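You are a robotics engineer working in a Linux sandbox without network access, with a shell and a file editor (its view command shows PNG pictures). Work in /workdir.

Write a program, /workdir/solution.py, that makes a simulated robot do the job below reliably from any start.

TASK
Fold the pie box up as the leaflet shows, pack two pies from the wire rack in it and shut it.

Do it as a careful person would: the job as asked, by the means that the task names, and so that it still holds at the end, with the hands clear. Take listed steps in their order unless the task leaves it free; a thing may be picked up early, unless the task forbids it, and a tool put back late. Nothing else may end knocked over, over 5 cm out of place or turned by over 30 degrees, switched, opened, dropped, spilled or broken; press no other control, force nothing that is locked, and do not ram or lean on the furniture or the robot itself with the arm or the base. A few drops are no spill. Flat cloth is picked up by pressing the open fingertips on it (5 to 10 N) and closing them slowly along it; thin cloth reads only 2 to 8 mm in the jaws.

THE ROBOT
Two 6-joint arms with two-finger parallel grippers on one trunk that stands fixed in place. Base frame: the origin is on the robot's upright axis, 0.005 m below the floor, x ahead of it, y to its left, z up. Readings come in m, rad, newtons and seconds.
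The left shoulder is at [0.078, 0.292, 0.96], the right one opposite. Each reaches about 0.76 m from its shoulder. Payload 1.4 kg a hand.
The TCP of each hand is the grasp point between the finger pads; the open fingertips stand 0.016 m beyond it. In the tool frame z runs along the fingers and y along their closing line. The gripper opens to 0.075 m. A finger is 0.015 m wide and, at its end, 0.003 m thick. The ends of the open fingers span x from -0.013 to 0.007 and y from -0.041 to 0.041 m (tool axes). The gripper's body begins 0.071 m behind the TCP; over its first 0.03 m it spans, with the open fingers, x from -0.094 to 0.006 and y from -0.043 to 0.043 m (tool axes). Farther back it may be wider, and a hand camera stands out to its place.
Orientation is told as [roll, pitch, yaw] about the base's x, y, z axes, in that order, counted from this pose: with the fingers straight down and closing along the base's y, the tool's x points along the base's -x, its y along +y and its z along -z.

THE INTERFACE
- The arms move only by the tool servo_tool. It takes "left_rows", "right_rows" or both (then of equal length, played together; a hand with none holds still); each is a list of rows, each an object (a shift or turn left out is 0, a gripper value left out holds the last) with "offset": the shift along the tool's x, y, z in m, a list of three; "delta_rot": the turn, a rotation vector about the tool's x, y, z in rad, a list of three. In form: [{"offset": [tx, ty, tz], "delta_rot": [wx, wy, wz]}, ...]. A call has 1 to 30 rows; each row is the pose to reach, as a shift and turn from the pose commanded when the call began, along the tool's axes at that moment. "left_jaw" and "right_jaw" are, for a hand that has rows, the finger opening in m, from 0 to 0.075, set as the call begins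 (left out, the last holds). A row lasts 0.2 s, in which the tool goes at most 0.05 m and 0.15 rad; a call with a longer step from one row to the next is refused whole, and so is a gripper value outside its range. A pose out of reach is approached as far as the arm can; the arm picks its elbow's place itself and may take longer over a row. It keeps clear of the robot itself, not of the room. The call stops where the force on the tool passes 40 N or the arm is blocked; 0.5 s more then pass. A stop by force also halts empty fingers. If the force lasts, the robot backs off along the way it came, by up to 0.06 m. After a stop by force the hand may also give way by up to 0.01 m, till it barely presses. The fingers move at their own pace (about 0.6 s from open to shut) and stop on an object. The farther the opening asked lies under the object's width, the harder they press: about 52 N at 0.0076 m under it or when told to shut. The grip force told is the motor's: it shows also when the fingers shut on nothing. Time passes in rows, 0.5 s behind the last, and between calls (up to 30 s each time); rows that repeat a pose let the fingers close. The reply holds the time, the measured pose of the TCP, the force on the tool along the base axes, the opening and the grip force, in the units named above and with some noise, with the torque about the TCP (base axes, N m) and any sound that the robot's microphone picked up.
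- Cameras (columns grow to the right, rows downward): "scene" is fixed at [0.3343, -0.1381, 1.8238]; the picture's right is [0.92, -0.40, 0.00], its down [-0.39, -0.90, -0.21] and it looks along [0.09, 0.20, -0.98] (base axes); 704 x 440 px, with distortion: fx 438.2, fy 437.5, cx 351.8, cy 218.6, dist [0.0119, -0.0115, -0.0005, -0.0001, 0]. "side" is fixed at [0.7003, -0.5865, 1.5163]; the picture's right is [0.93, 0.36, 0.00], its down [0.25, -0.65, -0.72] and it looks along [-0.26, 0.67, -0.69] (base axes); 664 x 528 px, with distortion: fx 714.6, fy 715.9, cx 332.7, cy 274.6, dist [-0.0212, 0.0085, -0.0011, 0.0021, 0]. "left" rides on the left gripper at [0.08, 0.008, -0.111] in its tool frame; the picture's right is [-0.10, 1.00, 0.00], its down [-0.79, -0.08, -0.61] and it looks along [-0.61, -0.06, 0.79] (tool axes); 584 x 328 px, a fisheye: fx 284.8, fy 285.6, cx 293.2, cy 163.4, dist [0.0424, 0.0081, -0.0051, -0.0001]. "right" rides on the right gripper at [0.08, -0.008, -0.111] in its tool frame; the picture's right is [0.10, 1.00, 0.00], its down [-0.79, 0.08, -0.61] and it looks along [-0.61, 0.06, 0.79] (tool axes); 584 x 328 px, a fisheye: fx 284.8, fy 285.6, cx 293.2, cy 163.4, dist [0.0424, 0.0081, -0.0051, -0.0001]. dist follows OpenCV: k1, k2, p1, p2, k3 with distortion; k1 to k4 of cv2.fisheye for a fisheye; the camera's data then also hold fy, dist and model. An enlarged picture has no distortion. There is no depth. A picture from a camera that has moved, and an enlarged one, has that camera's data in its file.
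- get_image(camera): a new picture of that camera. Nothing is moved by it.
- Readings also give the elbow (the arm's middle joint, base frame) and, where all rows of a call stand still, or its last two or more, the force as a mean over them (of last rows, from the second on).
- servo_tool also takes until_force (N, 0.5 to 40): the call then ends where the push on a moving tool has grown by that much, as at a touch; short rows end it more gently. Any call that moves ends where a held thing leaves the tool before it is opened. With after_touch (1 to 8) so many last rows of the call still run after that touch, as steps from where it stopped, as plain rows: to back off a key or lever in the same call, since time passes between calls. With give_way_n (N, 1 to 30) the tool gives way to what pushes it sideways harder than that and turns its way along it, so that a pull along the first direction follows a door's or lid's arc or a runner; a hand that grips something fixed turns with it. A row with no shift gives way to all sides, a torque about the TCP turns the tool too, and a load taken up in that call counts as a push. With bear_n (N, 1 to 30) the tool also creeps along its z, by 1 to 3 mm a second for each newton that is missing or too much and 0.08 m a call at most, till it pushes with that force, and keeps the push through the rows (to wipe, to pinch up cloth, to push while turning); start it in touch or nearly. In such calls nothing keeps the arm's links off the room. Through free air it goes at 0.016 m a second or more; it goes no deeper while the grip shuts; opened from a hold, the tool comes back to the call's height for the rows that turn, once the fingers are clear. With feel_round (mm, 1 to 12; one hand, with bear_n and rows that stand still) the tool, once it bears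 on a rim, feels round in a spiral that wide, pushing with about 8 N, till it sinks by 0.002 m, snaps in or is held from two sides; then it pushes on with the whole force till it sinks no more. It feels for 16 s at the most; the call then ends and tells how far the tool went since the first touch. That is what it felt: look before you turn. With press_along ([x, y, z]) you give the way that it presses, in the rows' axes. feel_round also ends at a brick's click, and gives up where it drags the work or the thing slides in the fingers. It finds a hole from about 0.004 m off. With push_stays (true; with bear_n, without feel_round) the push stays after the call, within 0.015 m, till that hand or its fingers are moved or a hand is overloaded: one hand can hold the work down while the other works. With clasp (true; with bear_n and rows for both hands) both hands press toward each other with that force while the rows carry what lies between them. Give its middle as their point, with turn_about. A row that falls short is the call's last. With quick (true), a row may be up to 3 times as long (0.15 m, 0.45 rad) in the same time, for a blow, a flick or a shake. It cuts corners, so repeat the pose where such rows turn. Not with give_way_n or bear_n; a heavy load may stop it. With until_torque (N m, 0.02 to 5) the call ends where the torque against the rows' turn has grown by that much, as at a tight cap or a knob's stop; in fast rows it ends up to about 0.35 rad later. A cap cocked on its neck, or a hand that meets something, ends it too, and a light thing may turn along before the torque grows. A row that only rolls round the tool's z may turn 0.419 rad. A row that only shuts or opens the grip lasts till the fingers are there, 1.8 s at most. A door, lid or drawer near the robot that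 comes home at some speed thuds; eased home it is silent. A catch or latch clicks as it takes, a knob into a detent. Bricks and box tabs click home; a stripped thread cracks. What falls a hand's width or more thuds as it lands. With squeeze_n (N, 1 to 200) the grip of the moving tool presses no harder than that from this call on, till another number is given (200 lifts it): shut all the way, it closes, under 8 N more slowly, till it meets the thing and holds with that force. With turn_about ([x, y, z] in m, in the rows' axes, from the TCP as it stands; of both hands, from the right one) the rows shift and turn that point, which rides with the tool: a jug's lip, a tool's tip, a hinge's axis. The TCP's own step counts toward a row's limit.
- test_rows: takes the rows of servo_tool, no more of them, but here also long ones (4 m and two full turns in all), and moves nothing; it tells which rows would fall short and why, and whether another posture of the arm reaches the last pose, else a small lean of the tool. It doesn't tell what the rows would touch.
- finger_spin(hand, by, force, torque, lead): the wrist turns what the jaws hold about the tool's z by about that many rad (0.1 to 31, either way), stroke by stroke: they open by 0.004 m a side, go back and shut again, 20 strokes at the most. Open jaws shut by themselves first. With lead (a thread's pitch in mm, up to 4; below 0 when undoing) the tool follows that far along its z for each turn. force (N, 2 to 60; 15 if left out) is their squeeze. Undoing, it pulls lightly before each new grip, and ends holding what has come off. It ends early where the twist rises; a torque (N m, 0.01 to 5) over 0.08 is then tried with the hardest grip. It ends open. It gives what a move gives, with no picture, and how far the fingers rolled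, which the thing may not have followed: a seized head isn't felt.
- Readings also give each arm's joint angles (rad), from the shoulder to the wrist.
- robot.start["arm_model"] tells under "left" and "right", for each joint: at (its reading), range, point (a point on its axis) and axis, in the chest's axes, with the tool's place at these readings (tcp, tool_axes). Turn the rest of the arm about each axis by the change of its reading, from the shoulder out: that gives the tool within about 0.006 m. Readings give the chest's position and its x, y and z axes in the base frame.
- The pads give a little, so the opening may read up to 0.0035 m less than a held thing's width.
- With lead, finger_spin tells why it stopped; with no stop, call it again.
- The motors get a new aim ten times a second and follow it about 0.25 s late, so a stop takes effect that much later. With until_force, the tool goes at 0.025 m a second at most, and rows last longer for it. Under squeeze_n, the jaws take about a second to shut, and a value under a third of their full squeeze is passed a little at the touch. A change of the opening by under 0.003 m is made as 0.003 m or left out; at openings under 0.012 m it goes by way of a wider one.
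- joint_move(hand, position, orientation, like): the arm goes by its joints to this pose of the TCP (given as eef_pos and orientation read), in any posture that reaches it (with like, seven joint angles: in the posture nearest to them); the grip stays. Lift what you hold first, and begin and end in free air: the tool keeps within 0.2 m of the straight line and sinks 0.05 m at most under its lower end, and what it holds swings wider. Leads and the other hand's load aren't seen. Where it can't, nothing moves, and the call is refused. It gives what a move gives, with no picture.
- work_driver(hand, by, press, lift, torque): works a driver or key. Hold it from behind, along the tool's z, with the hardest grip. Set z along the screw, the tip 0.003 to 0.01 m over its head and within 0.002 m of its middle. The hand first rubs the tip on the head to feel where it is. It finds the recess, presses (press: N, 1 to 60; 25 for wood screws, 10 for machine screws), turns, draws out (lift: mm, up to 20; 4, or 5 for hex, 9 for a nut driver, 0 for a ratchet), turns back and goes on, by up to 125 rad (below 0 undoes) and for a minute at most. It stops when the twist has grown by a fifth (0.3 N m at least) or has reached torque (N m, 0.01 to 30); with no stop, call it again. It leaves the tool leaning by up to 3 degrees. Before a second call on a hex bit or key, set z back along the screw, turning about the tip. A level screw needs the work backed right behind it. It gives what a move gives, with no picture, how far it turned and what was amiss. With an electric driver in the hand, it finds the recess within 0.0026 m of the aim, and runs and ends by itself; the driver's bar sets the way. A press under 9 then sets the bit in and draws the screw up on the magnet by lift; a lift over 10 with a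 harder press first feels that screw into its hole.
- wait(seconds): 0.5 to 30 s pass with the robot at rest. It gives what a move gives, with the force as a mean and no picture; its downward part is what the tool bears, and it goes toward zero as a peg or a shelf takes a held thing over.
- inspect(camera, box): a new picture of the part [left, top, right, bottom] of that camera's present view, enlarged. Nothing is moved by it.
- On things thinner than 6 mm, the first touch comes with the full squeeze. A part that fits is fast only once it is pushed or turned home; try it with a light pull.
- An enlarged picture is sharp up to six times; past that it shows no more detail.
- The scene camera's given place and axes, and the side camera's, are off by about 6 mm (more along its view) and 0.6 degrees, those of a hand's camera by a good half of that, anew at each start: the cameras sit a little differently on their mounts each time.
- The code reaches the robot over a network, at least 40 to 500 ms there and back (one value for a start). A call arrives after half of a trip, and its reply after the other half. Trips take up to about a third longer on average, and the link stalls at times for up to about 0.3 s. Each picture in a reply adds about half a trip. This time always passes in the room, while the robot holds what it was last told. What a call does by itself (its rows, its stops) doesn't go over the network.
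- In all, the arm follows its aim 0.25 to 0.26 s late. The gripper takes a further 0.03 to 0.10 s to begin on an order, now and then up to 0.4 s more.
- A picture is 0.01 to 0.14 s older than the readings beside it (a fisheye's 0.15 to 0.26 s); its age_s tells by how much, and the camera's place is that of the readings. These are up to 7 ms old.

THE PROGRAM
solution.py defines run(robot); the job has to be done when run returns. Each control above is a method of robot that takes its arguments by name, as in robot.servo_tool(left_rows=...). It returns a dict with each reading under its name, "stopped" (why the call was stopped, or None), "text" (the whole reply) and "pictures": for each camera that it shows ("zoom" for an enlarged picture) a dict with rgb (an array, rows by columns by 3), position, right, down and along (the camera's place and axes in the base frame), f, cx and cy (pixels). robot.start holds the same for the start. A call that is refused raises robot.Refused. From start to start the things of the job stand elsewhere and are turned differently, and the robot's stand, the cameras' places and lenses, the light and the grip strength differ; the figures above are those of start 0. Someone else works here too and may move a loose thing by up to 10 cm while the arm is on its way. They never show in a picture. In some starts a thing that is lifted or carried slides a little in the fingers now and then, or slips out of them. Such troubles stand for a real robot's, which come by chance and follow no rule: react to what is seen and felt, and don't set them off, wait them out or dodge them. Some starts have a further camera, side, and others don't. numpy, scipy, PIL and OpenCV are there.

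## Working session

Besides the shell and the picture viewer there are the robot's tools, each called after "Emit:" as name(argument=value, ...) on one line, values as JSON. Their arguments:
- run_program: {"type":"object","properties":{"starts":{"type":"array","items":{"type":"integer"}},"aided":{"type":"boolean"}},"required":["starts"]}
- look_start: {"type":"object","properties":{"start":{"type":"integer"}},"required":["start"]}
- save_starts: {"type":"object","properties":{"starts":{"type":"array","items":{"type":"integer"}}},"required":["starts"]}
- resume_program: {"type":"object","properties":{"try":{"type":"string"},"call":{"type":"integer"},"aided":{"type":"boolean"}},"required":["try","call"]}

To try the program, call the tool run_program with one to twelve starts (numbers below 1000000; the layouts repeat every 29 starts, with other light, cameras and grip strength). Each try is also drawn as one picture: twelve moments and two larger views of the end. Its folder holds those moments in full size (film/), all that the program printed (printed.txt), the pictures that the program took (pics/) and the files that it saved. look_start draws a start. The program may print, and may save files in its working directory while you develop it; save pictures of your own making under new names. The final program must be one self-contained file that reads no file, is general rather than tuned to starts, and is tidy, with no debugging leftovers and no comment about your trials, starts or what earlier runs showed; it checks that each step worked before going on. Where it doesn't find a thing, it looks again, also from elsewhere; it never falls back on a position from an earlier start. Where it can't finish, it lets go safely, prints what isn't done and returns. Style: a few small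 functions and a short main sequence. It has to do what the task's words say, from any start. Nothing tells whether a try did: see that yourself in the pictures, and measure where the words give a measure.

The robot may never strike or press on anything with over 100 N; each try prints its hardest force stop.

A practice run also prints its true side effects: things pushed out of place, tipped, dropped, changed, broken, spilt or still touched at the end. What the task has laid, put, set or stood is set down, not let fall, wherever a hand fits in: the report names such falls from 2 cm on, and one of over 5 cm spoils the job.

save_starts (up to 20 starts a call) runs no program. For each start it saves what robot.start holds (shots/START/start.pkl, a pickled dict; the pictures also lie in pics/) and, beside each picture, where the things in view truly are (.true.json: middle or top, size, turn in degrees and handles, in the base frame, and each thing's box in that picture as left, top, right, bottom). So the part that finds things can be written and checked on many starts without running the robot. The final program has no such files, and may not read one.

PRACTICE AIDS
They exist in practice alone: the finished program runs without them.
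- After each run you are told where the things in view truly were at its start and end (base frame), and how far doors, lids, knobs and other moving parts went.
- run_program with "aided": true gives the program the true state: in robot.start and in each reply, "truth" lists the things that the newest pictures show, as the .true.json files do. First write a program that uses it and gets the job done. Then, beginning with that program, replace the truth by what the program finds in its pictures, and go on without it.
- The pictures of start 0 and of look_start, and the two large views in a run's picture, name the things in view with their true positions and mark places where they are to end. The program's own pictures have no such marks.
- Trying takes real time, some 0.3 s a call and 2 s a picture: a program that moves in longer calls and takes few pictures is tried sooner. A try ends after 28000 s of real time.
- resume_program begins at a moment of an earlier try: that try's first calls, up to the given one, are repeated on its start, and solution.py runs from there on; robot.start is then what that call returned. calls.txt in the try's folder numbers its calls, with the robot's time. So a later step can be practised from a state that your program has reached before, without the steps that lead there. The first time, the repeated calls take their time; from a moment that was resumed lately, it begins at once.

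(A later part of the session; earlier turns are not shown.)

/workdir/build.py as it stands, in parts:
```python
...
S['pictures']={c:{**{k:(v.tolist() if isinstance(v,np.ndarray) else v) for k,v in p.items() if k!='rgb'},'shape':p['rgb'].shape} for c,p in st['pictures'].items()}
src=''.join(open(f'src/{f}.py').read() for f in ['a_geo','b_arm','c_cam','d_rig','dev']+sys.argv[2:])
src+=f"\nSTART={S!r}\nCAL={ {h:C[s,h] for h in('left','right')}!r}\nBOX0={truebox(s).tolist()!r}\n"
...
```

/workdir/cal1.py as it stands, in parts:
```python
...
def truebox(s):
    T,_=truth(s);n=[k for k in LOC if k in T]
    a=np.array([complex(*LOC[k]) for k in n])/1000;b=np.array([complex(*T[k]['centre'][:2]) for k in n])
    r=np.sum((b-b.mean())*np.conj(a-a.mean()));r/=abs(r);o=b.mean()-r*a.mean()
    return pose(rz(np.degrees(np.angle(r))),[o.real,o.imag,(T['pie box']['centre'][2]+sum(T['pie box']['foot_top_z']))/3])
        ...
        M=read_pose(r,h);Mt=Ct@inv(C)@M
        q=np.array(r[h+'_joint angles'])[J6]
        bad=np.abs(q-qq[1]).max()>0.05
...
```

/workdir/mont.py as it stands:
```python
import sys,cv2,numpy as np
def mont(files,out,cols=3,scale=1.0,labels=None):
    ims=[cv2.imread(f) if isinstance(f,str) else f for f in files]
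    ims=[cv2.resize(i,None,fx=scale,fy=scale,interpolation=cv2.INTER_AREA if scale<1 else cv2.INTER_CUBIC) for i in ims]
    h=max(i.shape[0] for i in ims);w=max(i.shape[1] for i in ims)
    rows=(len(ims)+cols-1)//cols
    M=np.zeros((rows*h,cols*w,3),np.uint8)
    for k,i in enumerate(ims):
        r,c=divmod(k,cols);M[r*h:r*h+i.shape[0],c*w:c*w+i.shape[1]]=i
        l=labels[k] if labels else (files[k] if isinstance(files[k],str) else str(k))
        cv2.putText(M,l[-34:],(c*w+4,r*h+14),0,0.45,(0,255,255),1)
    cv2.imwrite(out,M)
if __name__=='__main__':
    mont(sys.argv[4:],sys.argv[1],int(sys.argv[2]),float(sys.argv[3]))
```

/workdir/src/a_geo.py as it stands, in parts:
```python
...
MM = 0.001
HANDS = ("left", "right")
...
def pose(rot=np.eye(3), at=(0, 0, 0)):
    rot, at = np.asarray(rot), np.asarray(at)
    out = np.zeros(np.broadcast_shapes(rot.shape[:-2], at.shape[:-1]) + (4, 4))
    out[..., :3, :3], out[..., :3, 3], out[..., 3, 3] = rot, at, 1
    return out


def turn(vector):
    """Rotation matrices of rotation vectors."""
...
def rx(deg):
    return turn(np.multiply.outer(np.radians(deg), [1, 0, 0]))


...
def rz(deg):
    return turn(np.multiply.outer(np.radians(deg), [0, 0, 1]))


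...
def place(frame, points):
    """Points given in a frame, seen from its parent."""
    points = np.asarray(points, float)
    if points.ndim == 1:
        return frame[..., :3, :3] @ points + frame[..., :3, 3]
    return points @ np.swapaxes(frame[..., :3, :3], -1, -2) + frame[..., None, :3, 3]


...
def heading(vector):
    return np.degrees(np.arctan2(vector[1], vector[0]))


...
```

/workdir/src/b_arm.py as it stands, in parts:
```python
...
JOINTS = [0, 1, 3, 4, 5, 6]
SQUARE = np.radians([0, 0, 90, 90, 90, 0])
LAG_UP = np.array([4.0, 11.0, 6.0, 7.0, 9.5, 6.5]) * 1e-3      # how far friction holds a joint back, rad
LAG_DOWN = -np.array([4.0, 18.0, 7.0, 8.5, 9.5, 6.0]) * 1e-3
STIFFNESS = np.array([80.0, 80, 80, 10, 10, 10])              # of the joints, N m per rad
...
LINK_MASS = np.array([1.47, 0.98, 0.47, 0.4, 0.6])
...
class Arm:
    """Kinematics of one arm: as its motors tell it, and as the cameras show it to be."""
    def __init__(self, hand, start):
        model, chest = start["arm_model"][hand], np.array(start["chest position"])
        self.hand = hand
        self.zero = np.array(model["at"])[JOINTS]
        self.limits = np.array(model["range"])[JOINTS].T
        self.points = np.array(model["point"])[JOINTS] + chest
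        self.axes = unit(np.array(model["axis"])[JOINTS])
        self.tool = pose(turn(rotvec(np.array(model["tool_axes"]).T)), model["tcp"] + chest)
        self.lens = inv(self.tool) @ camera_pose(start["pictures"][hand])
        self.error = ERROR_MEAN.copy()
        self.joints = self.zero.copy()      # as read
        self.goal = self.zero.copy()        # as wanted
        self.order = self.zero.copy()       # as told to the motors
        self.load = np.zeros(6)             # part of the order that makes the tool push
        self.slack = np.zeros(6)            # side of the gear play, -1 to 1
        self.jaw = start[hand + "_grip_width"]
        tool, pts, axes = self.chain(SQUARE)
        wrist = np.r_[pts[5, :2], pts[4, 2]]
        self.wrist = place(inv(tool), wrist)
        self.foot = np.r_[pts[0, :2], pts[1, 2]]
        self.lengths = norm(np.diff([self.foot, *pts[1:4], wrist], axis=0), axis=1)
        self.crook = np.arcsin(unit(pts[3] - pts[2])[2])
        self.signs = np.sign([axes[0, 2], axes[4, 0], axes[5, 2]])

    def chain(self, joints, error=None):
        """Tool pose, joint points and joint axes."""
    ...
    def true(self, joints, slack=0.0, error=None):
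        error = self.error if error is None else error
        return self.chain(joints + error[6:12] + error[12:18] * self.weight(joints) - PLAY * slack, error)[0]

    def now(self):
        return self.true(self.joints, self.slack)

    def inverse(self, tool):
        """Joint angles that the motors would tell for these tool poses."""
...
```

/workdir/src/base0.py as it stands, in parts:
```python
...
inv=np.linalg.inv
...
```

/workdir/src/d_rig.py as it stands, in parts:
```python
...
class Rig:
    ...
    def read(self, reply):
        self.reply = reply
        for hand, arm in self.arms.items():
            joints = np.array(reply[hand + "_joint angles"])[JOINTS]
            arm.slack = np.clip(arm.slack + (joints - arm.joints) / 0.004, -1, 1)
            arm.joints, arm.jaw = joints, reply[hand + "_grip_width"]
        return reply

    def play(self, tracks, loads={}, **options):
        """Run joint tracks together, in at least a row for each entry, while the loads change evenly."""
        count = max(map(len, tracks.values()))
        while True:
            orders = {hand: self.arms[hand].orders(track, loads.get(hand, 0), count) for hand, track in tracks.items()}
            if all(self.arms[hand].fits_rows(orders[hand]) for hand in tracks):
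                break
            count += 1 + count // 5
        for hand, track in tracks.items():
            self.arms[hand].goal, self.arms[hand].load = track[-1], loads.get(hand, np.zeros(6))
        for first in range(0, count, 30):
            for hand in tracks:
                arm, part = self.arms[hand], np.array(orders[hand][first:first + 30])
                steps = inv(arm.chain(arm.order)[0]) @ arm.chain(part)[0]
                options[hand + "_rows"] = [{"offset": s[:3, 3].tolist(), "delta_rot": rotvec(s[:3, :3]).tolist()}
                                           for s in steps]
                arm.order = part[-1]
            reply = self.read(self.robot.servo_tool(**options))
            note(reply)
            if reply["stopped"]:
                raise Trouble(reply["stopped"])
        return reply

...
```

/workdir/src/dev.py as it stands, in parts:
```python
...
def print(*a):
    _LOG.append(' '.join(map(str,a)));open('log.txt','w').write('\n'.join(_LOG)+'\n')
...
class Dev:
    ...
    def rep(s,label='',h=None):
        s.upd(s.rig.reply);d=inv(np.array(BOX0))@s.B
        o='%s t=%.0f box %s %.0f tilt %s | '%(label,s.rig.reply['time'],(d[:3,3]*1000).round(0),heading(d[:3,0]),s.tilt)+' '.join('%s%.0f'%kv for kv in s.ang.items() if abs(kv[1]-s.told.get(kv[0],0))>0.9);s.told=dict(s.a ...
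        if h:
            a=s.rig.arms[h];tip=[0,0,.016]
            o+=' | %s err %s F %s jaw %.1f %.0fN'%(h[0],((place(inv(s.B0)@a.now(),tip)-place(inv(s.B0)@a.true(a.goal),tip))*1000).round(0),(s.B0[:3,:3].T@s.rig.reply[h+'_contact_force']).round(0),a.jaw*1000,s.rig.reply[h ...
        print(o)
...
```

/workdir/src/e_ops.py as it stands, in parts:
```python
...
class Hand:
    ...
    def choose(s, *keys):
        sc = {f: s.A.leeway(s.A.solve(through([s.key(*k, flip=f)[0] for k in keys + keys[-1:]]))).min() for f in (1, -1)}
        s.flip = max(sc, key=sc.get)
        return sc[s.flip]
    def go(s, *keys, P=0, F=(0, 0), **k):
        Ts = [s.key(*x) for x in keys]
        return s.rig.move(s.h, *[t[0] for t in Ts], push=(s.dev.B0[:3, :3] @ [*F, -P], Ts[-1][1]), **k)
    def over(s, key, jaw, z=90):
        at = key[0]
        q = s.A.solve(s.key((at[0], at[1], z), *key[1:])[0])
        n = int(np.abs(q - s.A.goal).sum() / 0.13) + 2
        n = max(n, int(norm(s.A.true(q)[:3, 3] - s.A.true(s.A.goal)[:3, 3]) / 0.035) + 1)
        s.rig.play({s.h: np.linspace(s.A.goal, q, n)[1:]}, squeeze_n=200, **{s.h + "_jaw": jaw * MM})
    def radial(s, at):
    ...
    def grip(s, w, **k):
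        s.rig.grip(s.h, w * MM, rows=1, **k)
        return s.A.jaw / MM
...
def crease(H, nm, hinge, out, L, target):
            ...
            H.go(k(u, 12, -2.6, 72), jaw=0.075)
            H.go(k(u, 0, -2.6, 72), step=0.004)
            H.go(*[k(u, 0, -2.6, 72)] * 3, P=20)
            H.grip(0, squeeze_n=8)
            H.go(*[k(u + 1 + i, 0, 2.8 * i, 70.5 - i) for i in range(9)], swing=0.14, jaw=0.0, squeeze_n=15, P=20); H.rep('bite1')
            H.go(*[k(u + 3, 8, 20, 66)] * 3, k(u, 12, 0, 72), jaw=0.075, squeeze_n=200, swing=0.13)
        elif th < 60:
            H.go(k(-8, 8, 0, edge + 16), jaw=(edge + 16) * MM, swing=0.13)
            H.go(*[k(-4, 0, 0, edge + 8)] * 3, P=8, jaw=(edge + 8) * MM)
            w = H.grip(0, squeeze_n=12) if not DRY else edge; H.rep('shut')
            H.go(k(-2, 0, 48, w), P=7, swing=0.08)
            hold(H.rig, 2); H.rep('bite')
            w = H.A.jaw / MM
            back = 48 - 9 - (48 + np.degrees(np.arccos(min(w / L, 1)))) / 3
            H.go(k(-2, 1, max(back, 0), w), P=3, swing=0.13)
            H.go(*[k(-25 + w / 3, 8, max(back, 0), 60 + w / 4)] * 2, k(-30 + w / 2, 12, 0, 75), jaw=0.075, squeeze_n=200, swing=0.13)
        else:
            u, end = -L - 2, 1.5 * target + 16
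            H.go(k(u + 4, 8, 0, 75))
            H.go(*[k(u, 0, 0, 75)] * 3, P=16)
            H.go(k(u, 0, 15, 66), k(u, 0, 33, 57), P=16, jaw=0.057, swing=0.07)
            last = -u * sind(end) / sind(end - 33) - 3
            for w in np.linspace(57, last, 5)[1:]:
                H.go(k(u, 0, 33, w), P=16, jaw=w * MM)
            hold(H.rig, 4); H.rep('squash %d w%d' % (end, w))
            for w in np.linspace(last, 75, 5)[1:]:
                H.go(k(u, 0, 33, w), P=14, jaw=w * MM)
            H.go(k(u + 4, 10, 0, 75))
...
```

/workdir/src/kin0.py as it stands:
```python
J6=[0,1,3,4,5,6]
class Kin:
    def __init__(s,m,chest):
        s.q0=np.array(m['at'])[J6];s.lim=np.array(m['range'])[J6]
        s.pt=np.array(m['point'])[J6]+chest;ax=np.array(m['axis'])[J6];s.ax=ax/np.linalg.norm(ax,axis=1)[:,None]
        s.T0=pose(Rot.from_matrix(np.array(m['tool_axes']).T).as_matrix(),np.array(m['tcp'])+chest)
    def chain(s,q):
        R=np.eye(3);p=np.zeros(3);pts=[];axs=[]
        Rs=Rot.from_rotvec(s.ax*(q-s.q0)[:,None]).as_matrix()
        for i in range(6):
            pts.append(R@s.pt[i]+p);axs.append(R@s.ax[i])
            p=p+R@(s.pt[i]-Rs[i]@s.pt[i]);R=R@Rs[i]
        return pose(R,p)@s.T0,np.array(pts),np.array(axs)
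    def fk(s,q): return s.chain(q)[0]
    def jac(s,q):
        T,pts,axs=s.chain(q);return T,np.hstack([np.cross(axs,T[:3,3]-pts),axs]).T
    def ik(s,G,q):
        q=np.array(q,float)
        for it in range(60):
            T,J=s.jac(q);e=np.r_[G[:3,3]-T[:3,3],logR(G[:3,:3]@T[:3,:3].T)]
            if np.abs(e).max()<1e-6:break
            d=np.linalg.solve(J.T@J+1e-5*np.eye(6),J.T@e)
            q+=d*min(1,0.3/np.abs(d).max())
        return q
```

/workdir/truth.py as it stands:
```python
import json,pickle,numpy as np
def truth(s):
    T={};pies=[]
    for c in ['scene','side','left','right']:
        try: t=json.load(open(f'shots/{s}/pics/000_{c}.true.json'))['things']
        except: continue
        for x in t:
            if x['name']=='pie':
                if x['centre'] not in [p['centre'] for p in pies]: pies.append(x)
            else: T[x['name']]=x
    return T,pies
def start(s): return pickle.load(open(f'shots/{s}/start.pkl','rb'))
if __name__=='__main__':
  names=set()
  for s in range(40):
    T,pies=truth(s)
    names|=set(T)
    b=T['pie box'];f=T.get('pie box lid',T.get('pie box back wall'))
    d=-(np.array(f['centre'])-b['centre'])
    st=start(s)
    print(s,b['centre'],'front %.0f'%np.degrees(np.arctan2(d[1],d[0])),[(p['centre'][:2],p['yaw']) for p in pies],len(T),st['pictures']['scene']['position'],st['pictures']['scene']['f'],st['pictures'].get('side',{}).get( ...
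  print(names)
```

```bash
cd /workdir && cat > sim.py <<'E'
"""Local stand-in for the robot, built from measured values (dev only)."""
import mujoco,numpy as np,cv2
from scipy.spatial import ConvexHull
from truth import start,truth
from cal1 import truebox
exec(''.join(open(f'src/{f}.py').read() for f in ['a_geo','b_arm','c_cam']))
def mir(P,sx,sy): return [(x*sx,y*sy) for x,y in P]
def band(a,b,w,w2=None): w2=w2 or w;return [(a,-w),(b,-w2),(b,w2),(a,w)]
EAR=[(65.7,84.5),(124.5,84.5),(124.5,120.5),(104.7,130.3),(65.7,130.3)]
WING=[(-240.8,77),(-225.3,119.8),(-173.8,119.8),(-145,102),(-135.9,94.5),(-129,85),(-127.2,77)]
PAN={'base':(None,0,0,band(-69,69,81.5)),'FW':('base',(69,0),0,band(69,120,82.7)),'WT':('FW',(120,0),0,band(120,126.5,79)),'IW':('WT',(126.5,0),0,band(126.5,173.8,79,76)),
'BW':('base',(-69,0),180,band(-69,-120.2,81.5)),'LID':('BW',(-120.2,0),180,band(-120.2,-248,77)),'FL':('LID',(-248,0),180,band(-248,-291,72.3,60.4))}
for n,sy in(('L',-1),('R',1)):
    PAN[n+'S']=('base',(0,81.5*sy),90*sy,mir([(-66,81.5),(66,81.5),(66,132.3),(-66,132.3)],1,sy))
    PAN[n+'F']=(n+'S',(65.7,0),0,mir(EAR,1,sy));PAN[n+'B']=(n+'S',(-65.7,0),180,mir(EAR,-1,sy));PAN[n+'W']=('LID',(0,77*sy),90*sy,mir(WING,1,sy))
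def S(a): return ' '.join('%.6g'%x for x in np.ravel(a))
def Q(R): return S(np.roll(Rotation.from_matrix(R).as_quat(),1))
class Refused(Exception): pass
class Sim:
    Refused=Refused
    def __init__(s,n=1,B=None,k=3.5,mu=1.0,mucard=.45,tau=1.5,ang={},rest={},pies=False,film=0,tipmu=.75):
        st=s.start=start(n);s.B0=B=truebox(n) if B is None else B;s.tau=tau;s.A={h:Arm(h,st) for h in HANDS};meshes=[];s.hull={}
        def mesh(nm,V,extra):
            meshes.append(f'<mesh name="{nm}" vertex="{S(V)}"/>');return f'<geom name="{nm}" type="mesh" mesh="{nm}" {extra}/>'
        def panel(nm):
            par,at,out,P=PAN[nm];P=np.array(P)*MM;x=f'<body name="{nm}"'
            if par:
                d=rz(out)[:2,0];u=(P-np.array(at)*MM)@d;w=np.ptp(P[u<1e-4]@[-d[1],d[0]])
                x+=f'><joint name="{nm}" pos="{S([*np.array(at)*MM,0])}" axis="{S([d[1],-d[0],0])}" stiffness="{k*w}" damping="{k*w*.02}" frictionloss="{k*w*.017}" armature="2e-5"/>'
            else: x+=f' pos="{S(B[:3,3])}" quat="{Q(B[:3,:3])}"><joint name="box" type="free" armature="0.0002"/>'
            x+=mesh(nm,[[*p,z] for p in P for z in(-.0016,.0016)],f'density="300" friction="{mucard}" contype="1" conaffinity="15" rgba=".7 .65 .55 1"')
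            return x+''.join(panel(c) for c in PAN if PAN[c][0]==nm)+'</body>'
        def arm(h):
            a=s.A[h];T,p,ax=a.chain(SQUARE);x='';col=f'contype="{2 if h=="left" else 4}" conaffinity="{13 if h=="left" else 11}"';ends=[*p,place(T,[-.044,0,-.125])]
            for i in range(6):
                x+=f'<body name="{h}{i}" gravcomp="1"><joint name="{h}{i}" pos="{S(p[i])}" axis="{S(ax[i])}" ref="{SQUARE[i]}" damping="{[5,5,5,.7,.7,.7][i]}" armature="{.032 if i<3 else .004}" frictionloss="{STIFFNESS[i]*(LAG_UP-LAG_DOWN)[i]/2}" solreffriction=".004 1" solimpfriction=".999 .9999 .001"/>'
                x+=f'<geom name="{h}{i}" type="capsule" fromto="{S([ends[i],ends[i+1]])}" size=".034" mass="{[.2,*LINK_MASS][i]}" {col} rgba=".85 .85 .9 1"/>'
            x+=f'<body name="{h}" gravcomp="1" pos="{S(T[:3,3])}" quat="{Q(T[:3,:3])}"><geom name="{h}body" type="box" pos="-.044 0 -.080" size=".05 .045 .021" mass=".1" {col} rgba=".3 .3 .3 1"/><geom name="{h}cam" type="box" pos=".086 0 -.121" euler="0 -.66 0" size=".021 .021 .013" mass=".05" {col} rgba=".3 .3 .5 1"/><geom name="{h}stalk" type="box" pos=".03 0 -.125" size=".05 .01 .005" mass=".01" {col} rgba=".3 .3 .3 1"/>'
            for sg in(1,-1):
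                sec=[(15,-5.5,3.2),(11,-7,3.8),(-12,-29,7.5),(-52,-70,20),(-60,-75,20)];V=[[[xx*MM,sg*y*MM,z*MM] for xx in(x0,6.5) for y in(0,t)] for z,x0,t in sec]
                x+=f'<body name="{h}f{sg}" gravcomp="1"><joint name="{h}f{sg}" type="slide" axis="0 {sg} 0" armature="1" damping="100"/>'
                for j,(W,m) in enumerate([(V[0]+V[1],tipmu),(V[1]+V[2],mu),(V[2]+V[3]+V[4],mu)]): x+=mesh(f'{h}f{sg}_{j}',W,f'mass=".01" friction="{m}" {col} rgba=".2 .2 .2 1"')
                x+='</body>'
            return x+'</body>'*7
        z=B[2,3]-.0016
        w=f'<geom name="table" type="plane" pos="0 0 {z}" size="2 2 .1" friction=".45" contype="8" conaffinity="0"/><geom name="torso" type="box" pos=".04 0 .855" size=".11 .4 .035" contype="8" conaffinity="0"/>'+panel('base')+arm('left')+arm('right')
        if pies:
            for y in(-.031,.031): w+=f'<body pos="{S(place(B,[-.002,y,.0155]))}" quat="{Q(B[:3,:3])}"><freejoint/><geom name="pie{y}" type="box" size=".047 .025 .0135" mass=".08" friction=".6" contype="1" conaffinity="15" rgba=".9 .5 .2 1"/></body>'
        xml=f'''<mujoco><compiler angle="radian"/><option timestep=".001" integrator="implicitfast" cone="elliptic" impratio="50"/><default><geom solref=".003 1" solimp=".99 .999 .001"/></default><asset>{''.join(meshes)}</asset><worldbody>{w}</worldbody>
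<contact>{''.join(f'<exclude body1="{a}" body2="{b}"/>' for a,b in [('base','IW')])}</contact>
<equality>{''.join(f'<joint joint1="{h}f1" joint2="{h}f-1" solref=".003 1" solimp=".99 .999 .001"/>' for h in HANDS)}{''.join(f'<joint joint1="{j}" polycoef="1.5708 0 0 0 0" active="false" solref=".005 1" solimp=".99 .999 .001"/>' for j in('FW','WT','IW'))}</equality>
<actuator>{''.join(''.join(f'<position joint="{h}{i}" kp="{STIFFNESS[i]}"/>' for i in range(6))+f'<position joint="{h}f1" kp="27000" forcerange="-104 104"/>' for h in HANDS)}</actuator></mujoco>'''
        m=s.m=mujoco.MjModel.from_xml_string(xml);d=s.d=mujoco.MjData(m)
        s.names=[n for n in PAN if n!='base'];s.qi=np.array([m.joint(n).qposadr[0] for n in s.names])
        for n,v in {**rest,**ang}.items(): d.joint(n).qpos=np.radians(v)
        for n,v in rest.items(): m.qpos_spring[m.joint(n).qposadr[0]]=np.radians(v)
        s.qa={h:m.joint(h+'0').qposadr[0] for h in HANDS};s.ca={'left':0,'right':7};s.jaw={h:.075 for h in HANDS};s.sq={h:200 for h in HANDS}
        for h in HANDS: s.put(h,s.A[h].zero)
        s.n=0;s.frames=[];s.film=film;s.label='';s.peak={};s.click=False;mujoco.mj_forward(m,d)
    def put(s,h,q,w=.075):
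        s.d.qpos[s.qa[h]:s.qa[h]+8]=[*q,w/2,w/2];s.d.ctrl[s.ca[h]:s.ca[h]+7]=[*q,w/2];s.A[h].order=q.copy();s.jaw[h]=w
    def q(s,h): return s.d.qpos[s.qa[h]:s.qa[h]+6].copy()
    def box(s): b=s.d.body('base');return pose(b.xmat.reshape(3,3),b.xpos)
    def ang(s): return dict(zip(s.names,np.degrees(s.d.qpos[s.qi])))
    def contacts(s):
        o={};f=np.zeros(6)
        for i,c in enumerate(s.d.contact):
            mujoco.mj_contactForce(s.m,s.d,i,f);k=(s.m.geom(c.geom1).name.split('_')[0],s.m.geom(c.geom2).name.split('_')[0]);o[k]=o.get(k,0)+c.frame.reshape(3,3).T@f[:3]
        return o
    def tick(s):
        m,d=s.m,s.d;dt=.025
        for h in HANDS:
            i=s.ca[h]+6;e=s.jaw[h]/2-d.ctrl[i];v=.0625 if e>0 or s.sq[h]>60 else max(.0065,s.sq[h]*.0004)
            if e<0 and -d.actuator_force[i]/2>s.sq[h]: s.jaw[h]=2*d.ctrl[i];e=0
            d.ctrl[i]+=np.clip(e,-v*dt,v*dt)
        th=d.qpos[s.qi];r=m.qpos_spring[s.qi];m.qpos_spring[s.qi]=r+(np.maximum((th-.244)*2/3-r,0)+np.minimum(th+.244-r,0))*dt/s.tau
        a=s.ang()
        if not s.click and abs(a['FW']-90)<6 and a['FW']+a['WT']+a['IW']>264 and place(inv(s.box()),d.body('IW').xpos+d.body('IW').xmat.reshape(3,3)@[.1767,0,0])[0]>.0595: s.click=True;d.eq_active[2:]=1
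        mujoco.mj_step(m,d,25)
        if round(d.time/dt)%4==0:
            for k,f in s.contacts().items(): s.peak[k]=max(s.peak.get(k,0),norm(f))
        if s.film and round(d.time/dt)%round(s.film/dt)==0: s.snap()
    def reply(s):
        r={'time':s.d.time,'stopped':None,'text':'time'}
        for h in HANDS: r.update({h+'_joint angles':np.insert(s.q(h),2,0).round(3),h+'_grip_width':2*s.d.qpos[s.qa[h]+6],h+'_grasp_force':max(0,-s.d.actuator_force[s.ca[h]+6]/2),h+'_contact_force':np.zeros(3)})
        return r
    def wait(s,seconds):
        for _ in range(int(seconds*40)): s.tick()
        return s.reply()
    def servo_tool(s,**k):
        s.n+=1;tr={};s.wait(.2)
        for h,a in s.A.items():
            if h+'_rows' not in k: continue
            R=k[h+'_rows'];assert len(R)<=30
            T=a.chain(a.order)[0]@pose(turn([r.get('delta_rot',[0,0,0]) for r in R]),[r.get('offset',[0,0,0]) for r in R]);q=a.inverse(T);q=q+(q-a.inverse(a.chain(q)[0]))
            tr[h]=np.vstack([a.order,q]);a.order=q[-1];s.sq[h]=k.get('squeeze_n',s.sq[h])
            if h+'_jaw' in k: s.jaw[h]=k[h+'_jaw'] or -.008
        for t in np.arange(1,len(R)*8+21)/8:
            for h in tr: s.d.ctrl[s.ca[h]:s.ca[h]+6]=[np.interp(t-.6,range(len(R)+1),c) for c in tr[h].T]
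            s.tick()
        for h in tr:
            if len(R)==1 and h+'_jaw' in k:
                while abs(s.jaw[h]/2-s.d.ctrl[s.ca[h]+6])>1e-5: s.tick()
        return s.reply()
    def joint_move(s,hand,position,orientation,like):
        a=s.A[hand];q0=a.order;a.order=np.array(like)[JOINTS]
        for t in np.linspace(0,1,40): s.d.ctrl[s.ca[hand]:s.ca[hand]+6]=q0+(a.order-q0)*t;s.tick()
        return s.wait(.5)
    def draw(s,az=0,el=0,at=(0,0,.05),sc=900,W=320,H=230,hide=()):
        V=inv(s.B0@pose(rz(az)@rx(-90-el),at));m,d=s.m,s.d;im=np.full((H,W,3),235,np.uint8);Z=np.full((H,W),9.);yy,xx=np.mgrid[:H,:W]
        for g in range(2,m.ngeom):
            if m.geom(g).name in hide: continue
            if g not in s.hull:
                t,sz=m.geom_type[g],m.geom_size[g]
                if t==7: i=m.geom_dataid[g];P=m.mesh_vert[m.mesh_vertadr[i]:][:m.mesh_vertnum[i]].astype(float)
                elif t==6: P=np.array([[a,b,c] for a in(-1,1) for b in(-1,1) for c in(-1,1)])*sz
                else: P=np.array([[sz[0]*np.cos(a),sz[0]*np.sin(a),c*(sz[1]+sz[0]*.6)] for a in np.arange(8)*np.pi/4 for c in(-1,1)])
                E=np.unique(ConvexHull(P).equations.round(4),axis=0);s.hull[g]=(P,[(e[:3],np.abs(P@e[:3]+e[3])<2e-4) for e in E])
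            P,F=s.hull[g];T=V@pose(d.geom_xmat[g].reshape(3,3),d.geom_xpos[g]);P=place(T,P)
            for n,i in F:
                n=T[:3,:3]@n
                if n[2]>-.02: continue
                uv=cv2.convexHull((P[i,:2]*sc+[W/2,H/2]).round().astype(np.int32));mk=cv2.polylines(cv2.fillConvexPoly(np.zeros((H,W),np.uint8),uv,1),[uv],True,2);j=mk>0
                z=np.clip((n@P[i][0]-n[0]*(xx[j]-W/2)/sc-n[1]*(yy[j]-H/2)/sc)/n[2],P[i,2].min(),P[i,2].max());o=z<Z[j];y,x=yy[j][o],xx[j][o];Z[y,x]=z[o]
                im[y,x]=np.clip(m.geom_rgba[g][2::-1]*255*(1.05-.35*n@[.4,.8,.4])*np.where(mk[y,x]==2,.6,1)[:,None],0,255)
        return im
    views=[dict(az=15,el=25)]
    def snap(s,label=''):
        im=np.vstack([s.draw(**v) for v in s.views]);cv2.putText(im,'%.0f %s'%(s.d.time,label),(3,12),0,.4,(0,0,200));s.frames.append(im)
    def save(s,n=4):
        if s.frames: L=s.frames+[0*s.frames[0]]*(-len(s.frames)%n);cv2.imwrite('v/s.jpg',np.vstack([np.hstack(L[i:i+n]) for i in range(0,len(L),n)]))
E
cat > loc.py <<'E'
from sim import *
import time,traceback
def load(sim,files=('e_ops','t'),quiet=False,noise=0,seed=0):
    G={};exec(''.join(open(f'src/{f}.py').read() for f in ['a_geo','b_arm','c_cam','d_rig','dev',*files]),G);rng=np.random.default_rng(seed)
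    G['print']=(lambda *a:None) if quiet else print;G['note']=lambda r:None;G['DRY']=False;G['PLAY'][:]=0
    rig=G['Rig'](sim)
    for a in rig.arms.values(): a.error[:]=0;a.error[:3]=rng.normal(size=3)*noise*MM
    class Dev:
        robot=sim;told={};B0=B=sim.box();ang=sim.ang()
        def rep(s,label='',h=None):
            d=inv(sim.B0)@sim.box();A=sim.ang();f=lambda v:' '.join('%d'%round(x) for x in v)
            o='%s t%.0f box[%s] %.0f/%.0f |'%(label,sim.d.time,f(d[:3,3]*1e3),heading(d[:3,0]),np.degrees(np.arccos(min(1,d[2,2]))))+' '.join('%s%.0f'%kv for kv in A.items() if abs(kv[1]-s.told.get(kv[0],0))>1.4);s.told={k:(v if abs(v-s.told.get(k,0))>1.4 else s.told.get(k,0)) for k,v in A.items()}
            if h: a=rig.arms[h];o+=' |err[%s] w%.0f'%(f(sim.B0[:3,:3].T@(place(a.now(),[0,0,.016])-place(a.true(a.goal),[0,0,.016]))*1e3),a.jaw*1e3)
            o+=' |'+' '.join('%s:%s %.0f'%(*k,norm(v)) for k,v in sim.contacts().items() if norm(v)>.8 and not(k[0]=='table' and k[1] in PAN)).replace('left','l').replace('right','r')
            G['print'](o)
        def snap(s,label='',**k): sim.snap(label)
    dev=Dev();dev.rig=rig
    def see(dev,cam=None):
        B=sim.box();dev.B0=pose(rz(heading(B[:3,0])+rng.normal()*noise*.4),B[:3,3]+rng.normal(size=3)*noise*MM*[1,1,0]);dev.ang={k:v+rng.normal()*noise*1.5 for k,v in sim.ang().items()}
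    G['see']=see;G['setup']=lambda r:(rig,dev)
    return G,rig,dev,G['Hand'](rig,dev,'left'),G['Hand'](rig,dev,'right')
E
sed -i 's/H.go(\*\[k(-4, 0, 0, edge + 8)\] \* 3, P=8, jaw=(edge + 8) \* MM)/H.go(k(-4, 0, 0, edge + 8), step=0.003, jaw=(edge + 8) * MM); H.go(*[k(-4, 0, 0, edge + 8)] * 3, P=8)/; s/            H.go(\*\[k(u, 0, 0, 75)\] \* 3, P=16)/            H.go(k(u, 0, 0, 75), step=0.003); H.go(*[k(u, 0, 0, 75)] * 3, P=16)/' src/e_ops.py
cat > x.py <<'E'
from loc import *
t=time.time();sim=Sim(1);G,rig,dev,L,R=load(sim)
G['crease'](L,'RS',(0,81.5),90,50.8,83);sim.snap();sim.save();print(time.time()-t)
E
python3 x.py
```

```text
crease RS 0.5026230871924803
rest t5 box[0 0 0] -0/0 | |err[0 1 0] w72 |l0:torso 2721482725 r0:torso 2717610966
bite1 t12 box[0 1 0] 0/0 |RS2 |err[1 -6 4] w69 |l0:torso 2721482725 r0:torso 2717610966 base:lf-1 24
rest t14 box[0 -1 0] -0/0 | |err[0 3 2] w75 |l0:torso 2721482725 r0:torso 2717610966
bite1 t21 box[0 -1 0] -0/0 | |err[1 -5 4] w69 |l0:torso 2721482725 r0:torso 2717610966 base:lf-1 24
rest t23 box[0 -2 0] -0/0 | |err[-1 3 2] w75 |l0:torso 2721482725 r0:torso 2717610966
bite1 t30 box[0 -2 0] -0/0 |RS4 |err[0 -6 4] w68 |l0:torso 2721482725 r0:torso 2717610966 base:lf-1 24
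rest t32 box[0 -4 0] -1/0 | |err[0 3 2] w75 |l0:torso 2721482725 r0:torso 2717610966
bite1 t39 box[0 -3 0] -1/0 | |err[0 -6 4] w69 |l0:torso 2721482725 r0:torso 2717610966 base:lf-1 24
rest t40 box[0 -5 0] -1/0 | |err[0 3 2] w75 |l0:torso 2721482725 r0:torso 2717610966
bite1 t47 box[0 -4 0] -1/0 |RS6 |err[0 -5 4] w68 |l0:torso 2721482725 r0:torso 2717610966 base:lf-1 24
rest t49 box[-1 -7 0] -1/0 | |err[0 3 2] w75 |l0:torso 2721482725 r0:torso 2717610966
bite1 t56 box[-1 -6 0] -1/0 | |err[0 -6 3] w68 |l0:torso 2721482725 r0:torso 2717610966 base:lf-1 24
rest t58 box[-1 -8 0] -1/0 | |err[0 3 2] w75 |l0:torso 2721482725 r0:torso 2717610966
bite1 t65 box[-1 -8 0] -1/0 |RS8 |err[1 -6 4] w69 |l0:torso 2721482725 r0:torso 2717610966 base:lf-1 24
24.48878264427185
```

```bash
cd /workdir && sed -i 's/size=".11 .4 .035"/size=".11 .25 .035"/; s/timestep=".001"/timestep=".0025"/; s/solref=".003 1"/solref=".005 1"/g; s/solreffriction=".004 1"/solreffriction=".005 1"/; s/mujoco.mj_step(m,d,25)/mujoco.mj_step(m,d,10)/' sim.py && python3 x.py
```

```text
crease RS 0.5026230871924803
rest t5 box[0 0 0] 0/0 | |err[0 1 0] w72 |
bite1 t12 box[0 0 0] 0/0 | |err[1 -5 4] w68 |base:lf-1 23
rest t14 box[0 -1 0] -0/0 | |err[0 3 2] w75 |
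bite1 t21 box[0 -1 0] -0/0 |RS3 |err[1 -5 3] w68 |base:lf-1 23
rest t23 box[0 -3 0] -0/0 | |err[0 3 2] w75 |
bite1 t30 box[0 -3 0] -0/0 | |err[1 -5 4] w68 |base:lf-1 23
rest t32 box[0 -5 0] -1/0 | |err[0 3 2] w75 |
bite1 t39 box[0 -5 0] -1/0 |RS4 |err[1 -5 4] w68 |base:lf-1 23
rest t40 box[0 -7 0] -1/0 | |err[0 3 2] w75 |
bite1 t47 box[0 -7 0] -1/0 | |err[1 -5 4] w69 |base:lf-1 23
rest t49 box[-1 -9 0] -1/0 | |err[0 3 2] w75 |
bite1 t56 box[0 -9 0] -1/0 | |err[1 -5 4] w68 |base:lf-1 23
rest t58 box[-1 -11 0] -2/0 | |err[0 3 2] w75 |
bite1 t65 box[-1 -11 0] -2/0 |RS6 |err[1 -6 4] w69 |base:lf-1 24
11.079095840454102
```

```bash
cd /workdir && sed -i 's/tipmu=.75/tipmu=.58/' sim.py && python3 x.py | cut -c1-150 | head -24
```

```text
crease RS 0.5026230871924803
rest t5 box[0 0 0] 0/0 | |err[0 1 0] w72 |
bite1 t12 box[0 0 0] -0/0 | |err[1 -5 4] w68 |base:lf-1 23
rest t14 box[0 -1 0] -0/0 | |err[0 3 2] w75 |
bite1 t21 box[0 -1 0] -0/0 | |err[1 -5 4] w68 |base:lf-1 23
rest t23 box[0 -2 0] -0/0 | |err[0 3 2] w75 |
bite1 t30 box[0 -2 0] -0/0 | |err[1 -5 4] w68 |base:lf-1 23
rest t32 box[0 -3 0] -0/0 | |err[0 3 2] w75 |
bite1 t39 box[0 -3 0] -0/0 |RS2 |err[1 -5 4] w68 |base:lf-1 23
rest t40 box[0 -4 0] -1/0 | |err[0 3 2] w75 |
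bite1 t47 box[0 -4 0] -1/0 | |err[1 -5 4] w68 |base:lf-1 23
rest t49 box[0 -5 0] -1/0 | |err[0 3 2] w75 |
bite1 t56 box[0 -5 0] -1/0 | |err[1 -5 4] w68 |base:lf-1 23
rest t58 box[0 -6 0] -1/0 | |err[0 3 2] w75 |
bite1 t65 box[0 -6 0] -1/0 | |err[1 -4 4] w68 |base:lf-1 23
11.79800009727478
```

```bash
cd /workdir && cat > x.py <<'E'
from loc import *
t=time.time();sim=Sim(1);G,rig,dev,H,R=load(sim)
def k(u, z, roll, w): return (0,81.5+u, z), 90, roll, w
H.choose(k(-3,0,45,50));H.over(k(-15, 0, 0, 72), 72);u=50.8-71.5
H.go(k(u, 12, -2.6, 72), jaw=0.075);H.go(k(u, 0, -2.6, 72), step=0.004);H.rep('down')
H.go(*[k(u, 0, -2.6, 72)] * 3, P=20);H.rep('press')
H.grip(0, squeeze_n=8);H.rep('touch')
tk=sim.tick
def tick():
    tk()
    if round(sim.d.time*40)%6==0: H.rep('%.1f'%(-sim.d.actuator_force[6]/2))
sim.tick=tick
H.go(*[k(u + 1 + i, 0, 2.8 * i, 70.5 - i) for i in range(9)], swing=0.14, jaw=0.0, squeeze_n=15, P=20)
E
python3 x.py
```

```text
down t8 box[0 0 0] 0/0 | |err[0 1 2] w75 |table:lf1 4
press t9 box[0 0 0] -0/0 | |err[1 1 2] w75 |table:lf1 10 base:lf-1 12
touch t10 box[0 0 0] 0/0 | |err[1 0 2] w71 |table:lf1 4 base:lf-1 21 RS:lf1 7
9.6 t10 box[0 0 0] 0/0 | |err[1 -2 -11] w71 |table:lf1 4 base:lf-1 21 RS:lf1 7
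9.5 t10 box[0 0 0] 0/0 | |err[1 -2 -11] w71 |table:lf1 4 base:lf-1 21 RS:lf1 7
14.4 t10 box[0 0 0] 0/0 | |err[1 -2 -11] w71 |base:lf-1 27 RS:lf1 14
12.6 t10 box[0 0 0] 0/0 |RS2 |err[1 -2 -11] w71 |base:lf-1 24 RS:lf1 13
11.5 t10 box[0 0 0] 0/0 |RS5 |err[1 -2 -11] w71 |base:lf-1 23 RS:lf1 12
10.6 t11 box[0 0 0] 0/0 |RS8 |err[1 -2 -11] w71 |base:lf-1 23 RS:lf1 11
9.5 t11 box[0 0 0] 0/0 |RS11 |err[1 -2 -11] w71 |base:lf-1 23 RS:lf1 11
8.2 t11 box[0 0 0] 0/0 |RS13 |err[1 -2 -11] w71 |base:lf-1 23 RS:lf1 10
6.6 t11 box[0 0 0] 0/0 |RS16 |err[1 -2 -11] w71 |base:lf-1 23 RS:lf1 9
4.8 t11 box[0 0 0] 0/0 |RS19 |err[1 -2 -11] w71 |base:lf-1 23 RS:lf1 7
-1.9 t11 box[0 0 0] -0/0 |RS1 |err[1 -2 -11] w71 |base:lf-1 21
-2.6 t11 box[0 0 0] -0/0 | |err[1 -2 -11] w71 |base:lf-1 22
-2.9 t12 box[0 0 0] -0/0 | |err[1 -2 -11] w71 |base:lf-1 22
-3.3 t12 box[0 0 0] -0/0 | |err[1 -2 -11] w71 |base:lf-1 23
-3.7 t12 box[0 0 0] -0/0 | |err[1 -2 -11] w71 |base:lf-1 23
-3.6 t12 box[0 0 0] -0/0 | |err[1 -2 -11] w71 |base:lf-1 23
-3.6 t12 box[0 0 0] -0/0 | |err[1 -2 -11] w71 |base:lf-1 23
```

```bash
cd /workdir && sed -i 's/jaw=0.0, squeeze_n=15, P=20/jaw=0.0, squeeze_n=17, P=20/' src/e_ops.py && python3 - <<'E'
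s=open('sim.py').read()
s=s.replace("s.jaw[h]=k[h+'_jaw'] or -.008","s.jaw[h]=k[h+'_jaw'] or -.008;s.d.ctrl[s.ca[h]+6]=s.d.qpos[s.qa[h]+6]").replace('damping="100"/>','damping="60"/>')
open('sim.py','w').write(s)
E
cat > x.py <<'E'
from loc import *
t=time.time();sim=Sim(1);G,rig,dev,L,R=load(sim)
G['crease'](L,'RS',(0,81.5),90,50.8,83);sim.snap();sim.save();print(time.time()-t)
E
python3 x.py | cut -c1-150 | head -24
```

```text
crease RS 0.5026230871924803
rest t5 box[0 0 0] 0/0 | |err[0 1 0] w72 |
bite1 t12 box[0 -1 0] -0/0 | |err[3 -11 -2] w40 |base:lf-1 21
rest t14 box[0 -2 0] -0/0 | |err[0 3 2] w75 |
bite1 t21 box[0 -3 0] -1/0 | |err[3 -11 -2] w39 |base:lf-1 21
rest t23 box[0 -5 0] -1/0 | |err[0 2 2] w75 |
bite1 t30 box[0 -6 0] -1/0 | |err[3 -11 -2] w39 |base:lf-1 21
rest t32 box[0 -7 0] -1/0 | |err[0 3 2] w75 |
bite1 t39 box[0 -8 0] -2/0 | |err[3 -11 -2] w39 |base:lf-1 21
rest t40 box[0 -10 0] -2/0 | |err[0 3 2] w75 |
bite1 t47 box[0 -11 0] -2/0 | |err[2 -12 -2] w39 |base:lf-1 21
rest t49 box[-1 -13 0] -2/0 | |err[0 3 2] w75 |
bite1 t56 box[0 -13 0] -2/0 | |err[2 -12 -2] w39 |base:lf-1 21
rest t58 box[-1 -15 0] -3/0 | |err[0 2 2] w75 |
bite1 t65 box[-1 -16 0] -3/0 | |err[2 -11 -2] w40 |base:lf-1 21
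12.381248474121094
```

```bash
cd /workdir && python3 - <<'E'
s=open('sim.py').read()
s=s.replace("r=m.qpos_spring[s.qi];m.qpos_spring[s.qi]=r+(np.maximum((th-.244)*2/3-r,0)+np.minimum(th+.244-r,0))*dt/s.tau","r=np.clip(m.qpos_spring[s.qi],(th-.244)*.6,th+.3);m.qpos_spring[s.qi]=r+np.maximum((th-.244)*2/3-r,0)*dt/s.tau").replace("tau=1.5","tau=5")
open('sim.py','w').write(s)
E
python3 x.py | cut -c1-150 | head -24
```

```text
crease RS 0.5026230871924803
rest t5 box[0 0 0] 0/0 | |err[0 1 0] w72 |
bite1 t12 box[0 -1 0] -0/0 | |err[3 -11 -2] w40 |base:lf-1 21
rest t14 box[0 -2 0] -0/0 | |err[0 3 2] w75 |
bite1 t21 box[0 -3 0] -1/0 | |err[3 -11 -2] w39 |base:lf-1 21
rest t23 box[0 -5 0] -1/0 | |err[0 2 2] w75 |
bite1 t30 box[0 -6 0] -1/0 | |err[3 -11 -2] w39 |base:lf-1 21
rest t32 box[0 -7 0] -1/0 | |err[0 3 2] w75 |
bite1 t39 box[0 -8 0] -2/0 | |err[3 -11 -2] w39 |base:lf-1 21
rest t40 box[0 -10 0] -2/0 | |err[0 3 2] w75 |
bite1 t47 box[0 -11 0] -2/0 | |err[2 -12 -2] w39 |base:lf-1 21
rest t49 box[-1 -13 0] -2/0 | |err[0 3 2] w75 |
bite1 t56 box[0 -13 0] -2/0 | |err[2 -12 -2] w39 |base:lf-1 21
rest t58 box[-1 -15 0] -3/0 | |err[0 2 2] w75 |
bite1 t65 box[-1 -16 0] -3/0 | |err[2 -11 -2] w40 |base:lf-1 21
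12.107716798782349
```

```bash
cd /workdir && cat > x.py <<'E'
from loc import *
def trial(u=-20.7,P=20,sq=17,rate=2.8,n=9,v=0,**kw):
    sim=Sim(1,**kw);G,rig,dev,H,R=load(sim)
    def k(u, z, roll, w): return (0,81.5+u, z), 90, roll, w
    w=50.8-u
    H.choose(k(-3,0,45,50));H.over(k(u, 0, 0, w), w+4,z=20)
    H.go(k(u, 0, -2.6, w), step=0.004)
    H.go(*[k(u, 0, -2.6, w)] * 3, P=P)
    H.grip(0, squeeze_n=8)
    tk=sim.tick;log=[]
    def tick():
        tk();log.append((sim.ang()['RS'],norm(sim.contacts().get(('RS','leftf1'),0))))
    sim.tick=tick
    H.go(*[k(u + 1 + i, 0, rate * i, w-1 - i) for i in range(n)], swing=0.14, jaw=0.0, squeeze_n=sq, P=P)
    log=np.array(log)
    if v: print(log[::5].T.round())
    return round(log[:,0].max())
print(trial(v=1))
for kw in [dict(rate=4),dict(rate=5,n=7),dict(u=-10),dict(tipmu=.7),dict(k=2.5),dict(P=15)]: print(kw,trial(**kw))
E
python3 x.py
```

```text
[[ 0.  0.  0.  0.  2.  5.  7.  7.  1.  0.  0.  0.  0.  0.  0.  0.  0.  0.  0.  0.]
 [ 7.  7.  5.  5.  6. 10. 12. 10.  0.  0.  0.  0.  0.  0.  0.  0.  0.  0.  0.  0.]]
8
{'rate': 4} 9
{'rate': 5, 'n': 7} 10
{'u': -10} 7
{'tipmu': 0.7} 25
{'k': 2.5} 10
{'P': 15} 6
```

```bash
cd /workdir && sed -i 's/tipmu=.58/tipmu=.7/' sim.py && cat > x.py <<'E'
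from loc import *
t=time.time();sim=Sim(1,rest=dict(RS=10,LS=10,RW=10,LW=10,FL=10));G,rig,dev,L,R=load(sim)
G['crease'](L,'RS',(0,81.5),90,50.8,83);G['crease'](L,'RW',(-198,77),90,42.8,92);sim.snap();sim.save();print(time.time()-t)
E
python3 x.py | cut -c1-150 | head -40
```

```text
crease RS 0.5026230871924803
rest t5 box[0 0 0] -0/0 |FL10 LS10 LW10 RS10 RW10 |err[0 1 0] w72 |
shut t10 box[0 0 0] -0/0 | |err[1 0 2] w50 |RS:lf1 12 RS:lf-1 17
bite t15 box[0 -2 0] -0/0 | |err[2 0 4] w48 |base:lf-1 10
rest t18 box[0 -3 0] -1/0 | |err[0 2 2] w75 |
shut t23 box[0 -3 0] -1/0 | |err[0 0 2] w50 |RS:lf1 12 RS:lf-1 18
bite t28 box[1 -5 0] -1/0 | |err[1 0 4] w48 |base:lf-1 14
rest t31 box[1 -6 0] -1/0 | |err[-1 2 2] w75 |
shut t36 box[1 -6 0] -1/0 | |err[0 0 2] w49 |RS:lf1 5 RS:lf-1 17
bite t41 box[1 -7 0] -1/0 | |err[1 0 4] w48 |base:lf-1 10
rest t44 box[1 -9 0] -2/0 | |err[-1 2 2] w75 |
shut t48 box[1 -9 0] -2/0 | |err[0 0 2] w50 |RS:lf1 13 RS:lf-1 18
bite t53 box[1 -10 0] -2/0 |RS11 |err[1 0 4] w47 |base:lf-1 10
rest t57 box[1 -12 0] -2/0 | |err[-1 2 1] w75 |
shut t61 box[1 -12 0] -2/0 | |err[0 0 3] w49 |RS:lf1 12 RS:lf-1 18
bite t66 box[1 -13 0] -3/0 |RS24 |err[1 0 4] w46 |base:lf-1 10
rest t69 box[2 -14 0] -3/0 | |err[-2 2 0] w75 |
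shut t74 box[2 -15 0] -3/0 | |err[0 -1 2] w47 |RS:lf1 14 RS:lf-1 16
bite t79 box[2 -15 0] -3/0 |RS68 |err[1 0 4] w45 |base:lf-1 4 RS:lf1 8 RS:lf-1 10
rest t82 box[2 -16 0] -3/0 |RS34 |err[-2 2 1] w75 |
shut t87 box[2 -16 0] -3/0 | |err[0 -1 2] w43 |RS:lf1 14 RS:lf-1 14
bite t91 box[2 -17 0] -3/0 |RS76 |err[0 0 5] w43 |RS:lf1 15 RS:lf-1 12
crease RW 0.13097897071073472
rest t100 box[2 -18 0] -3/0 |RS39 |err[0 1 1] w72 |
shut t106 box[2 -18 0] -3/0 | |err[1 0 2] w42 |LID:lf-1 8 RW:lf1 13 RW:lf-1 12
bite t110 box[2 -18 0] -3/0 | |err[1 1 4] w40 |LID:lf-1 10
rest t114 box[3 -19 0] -3/0 | |err[0 2 1] w75 |
shut t118 box[3 -19 0] -3/0 | |err[1 0 2] w42 |RW:lf1 13 RW:lf-1 18
bite t123 box[3 -19 0] -3/0 | |err[2 0 4] w40 |LID:lf-1 10
rest t127 box[3 -20 0] -3/0 | |err[0 2 1] w75 |
shut t131 box[4 -20 0] -3/0 | |err[1 0 2] w42 |RW:lf1 13 RW:lf-1 18
bite t136 box[4 -20 0] -3/0 | |err[1 0 4] w40 |LID:lf-1 10
rest t139 box[4 -21 0] -2/0 | |err[0 2 1] w75 |
shut t144 box[5 -21 0] -2/0 | |err[1 0 2] w42 |RW:lf1 14 RW:lf-1 20
bite t149 box[5 -21 0] -2/0 | |err[2 0 4] w40 |LID:lf-1 10
rest t152 box[5 -22 0] -2/0 | |err[0 2 1] w75 |
shut t157 box[6 -22 0] -2/0 | |err[0 0 2] w42 |LID:lf-1 7 RW:lf1 13 RW:lf-1 13
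bite t162 box[6 -22 0] -2/0 | |err[1 0 4] w40 |LID:lf-1 10
rest t165 box[6 -23 0] -2/0 | |err[0 2 1] w75 |
shut t170 box[7 -23 0] -2/0 | |err[1 0 2] w42 |RW:lf1 13 RW:lf-1 18
```

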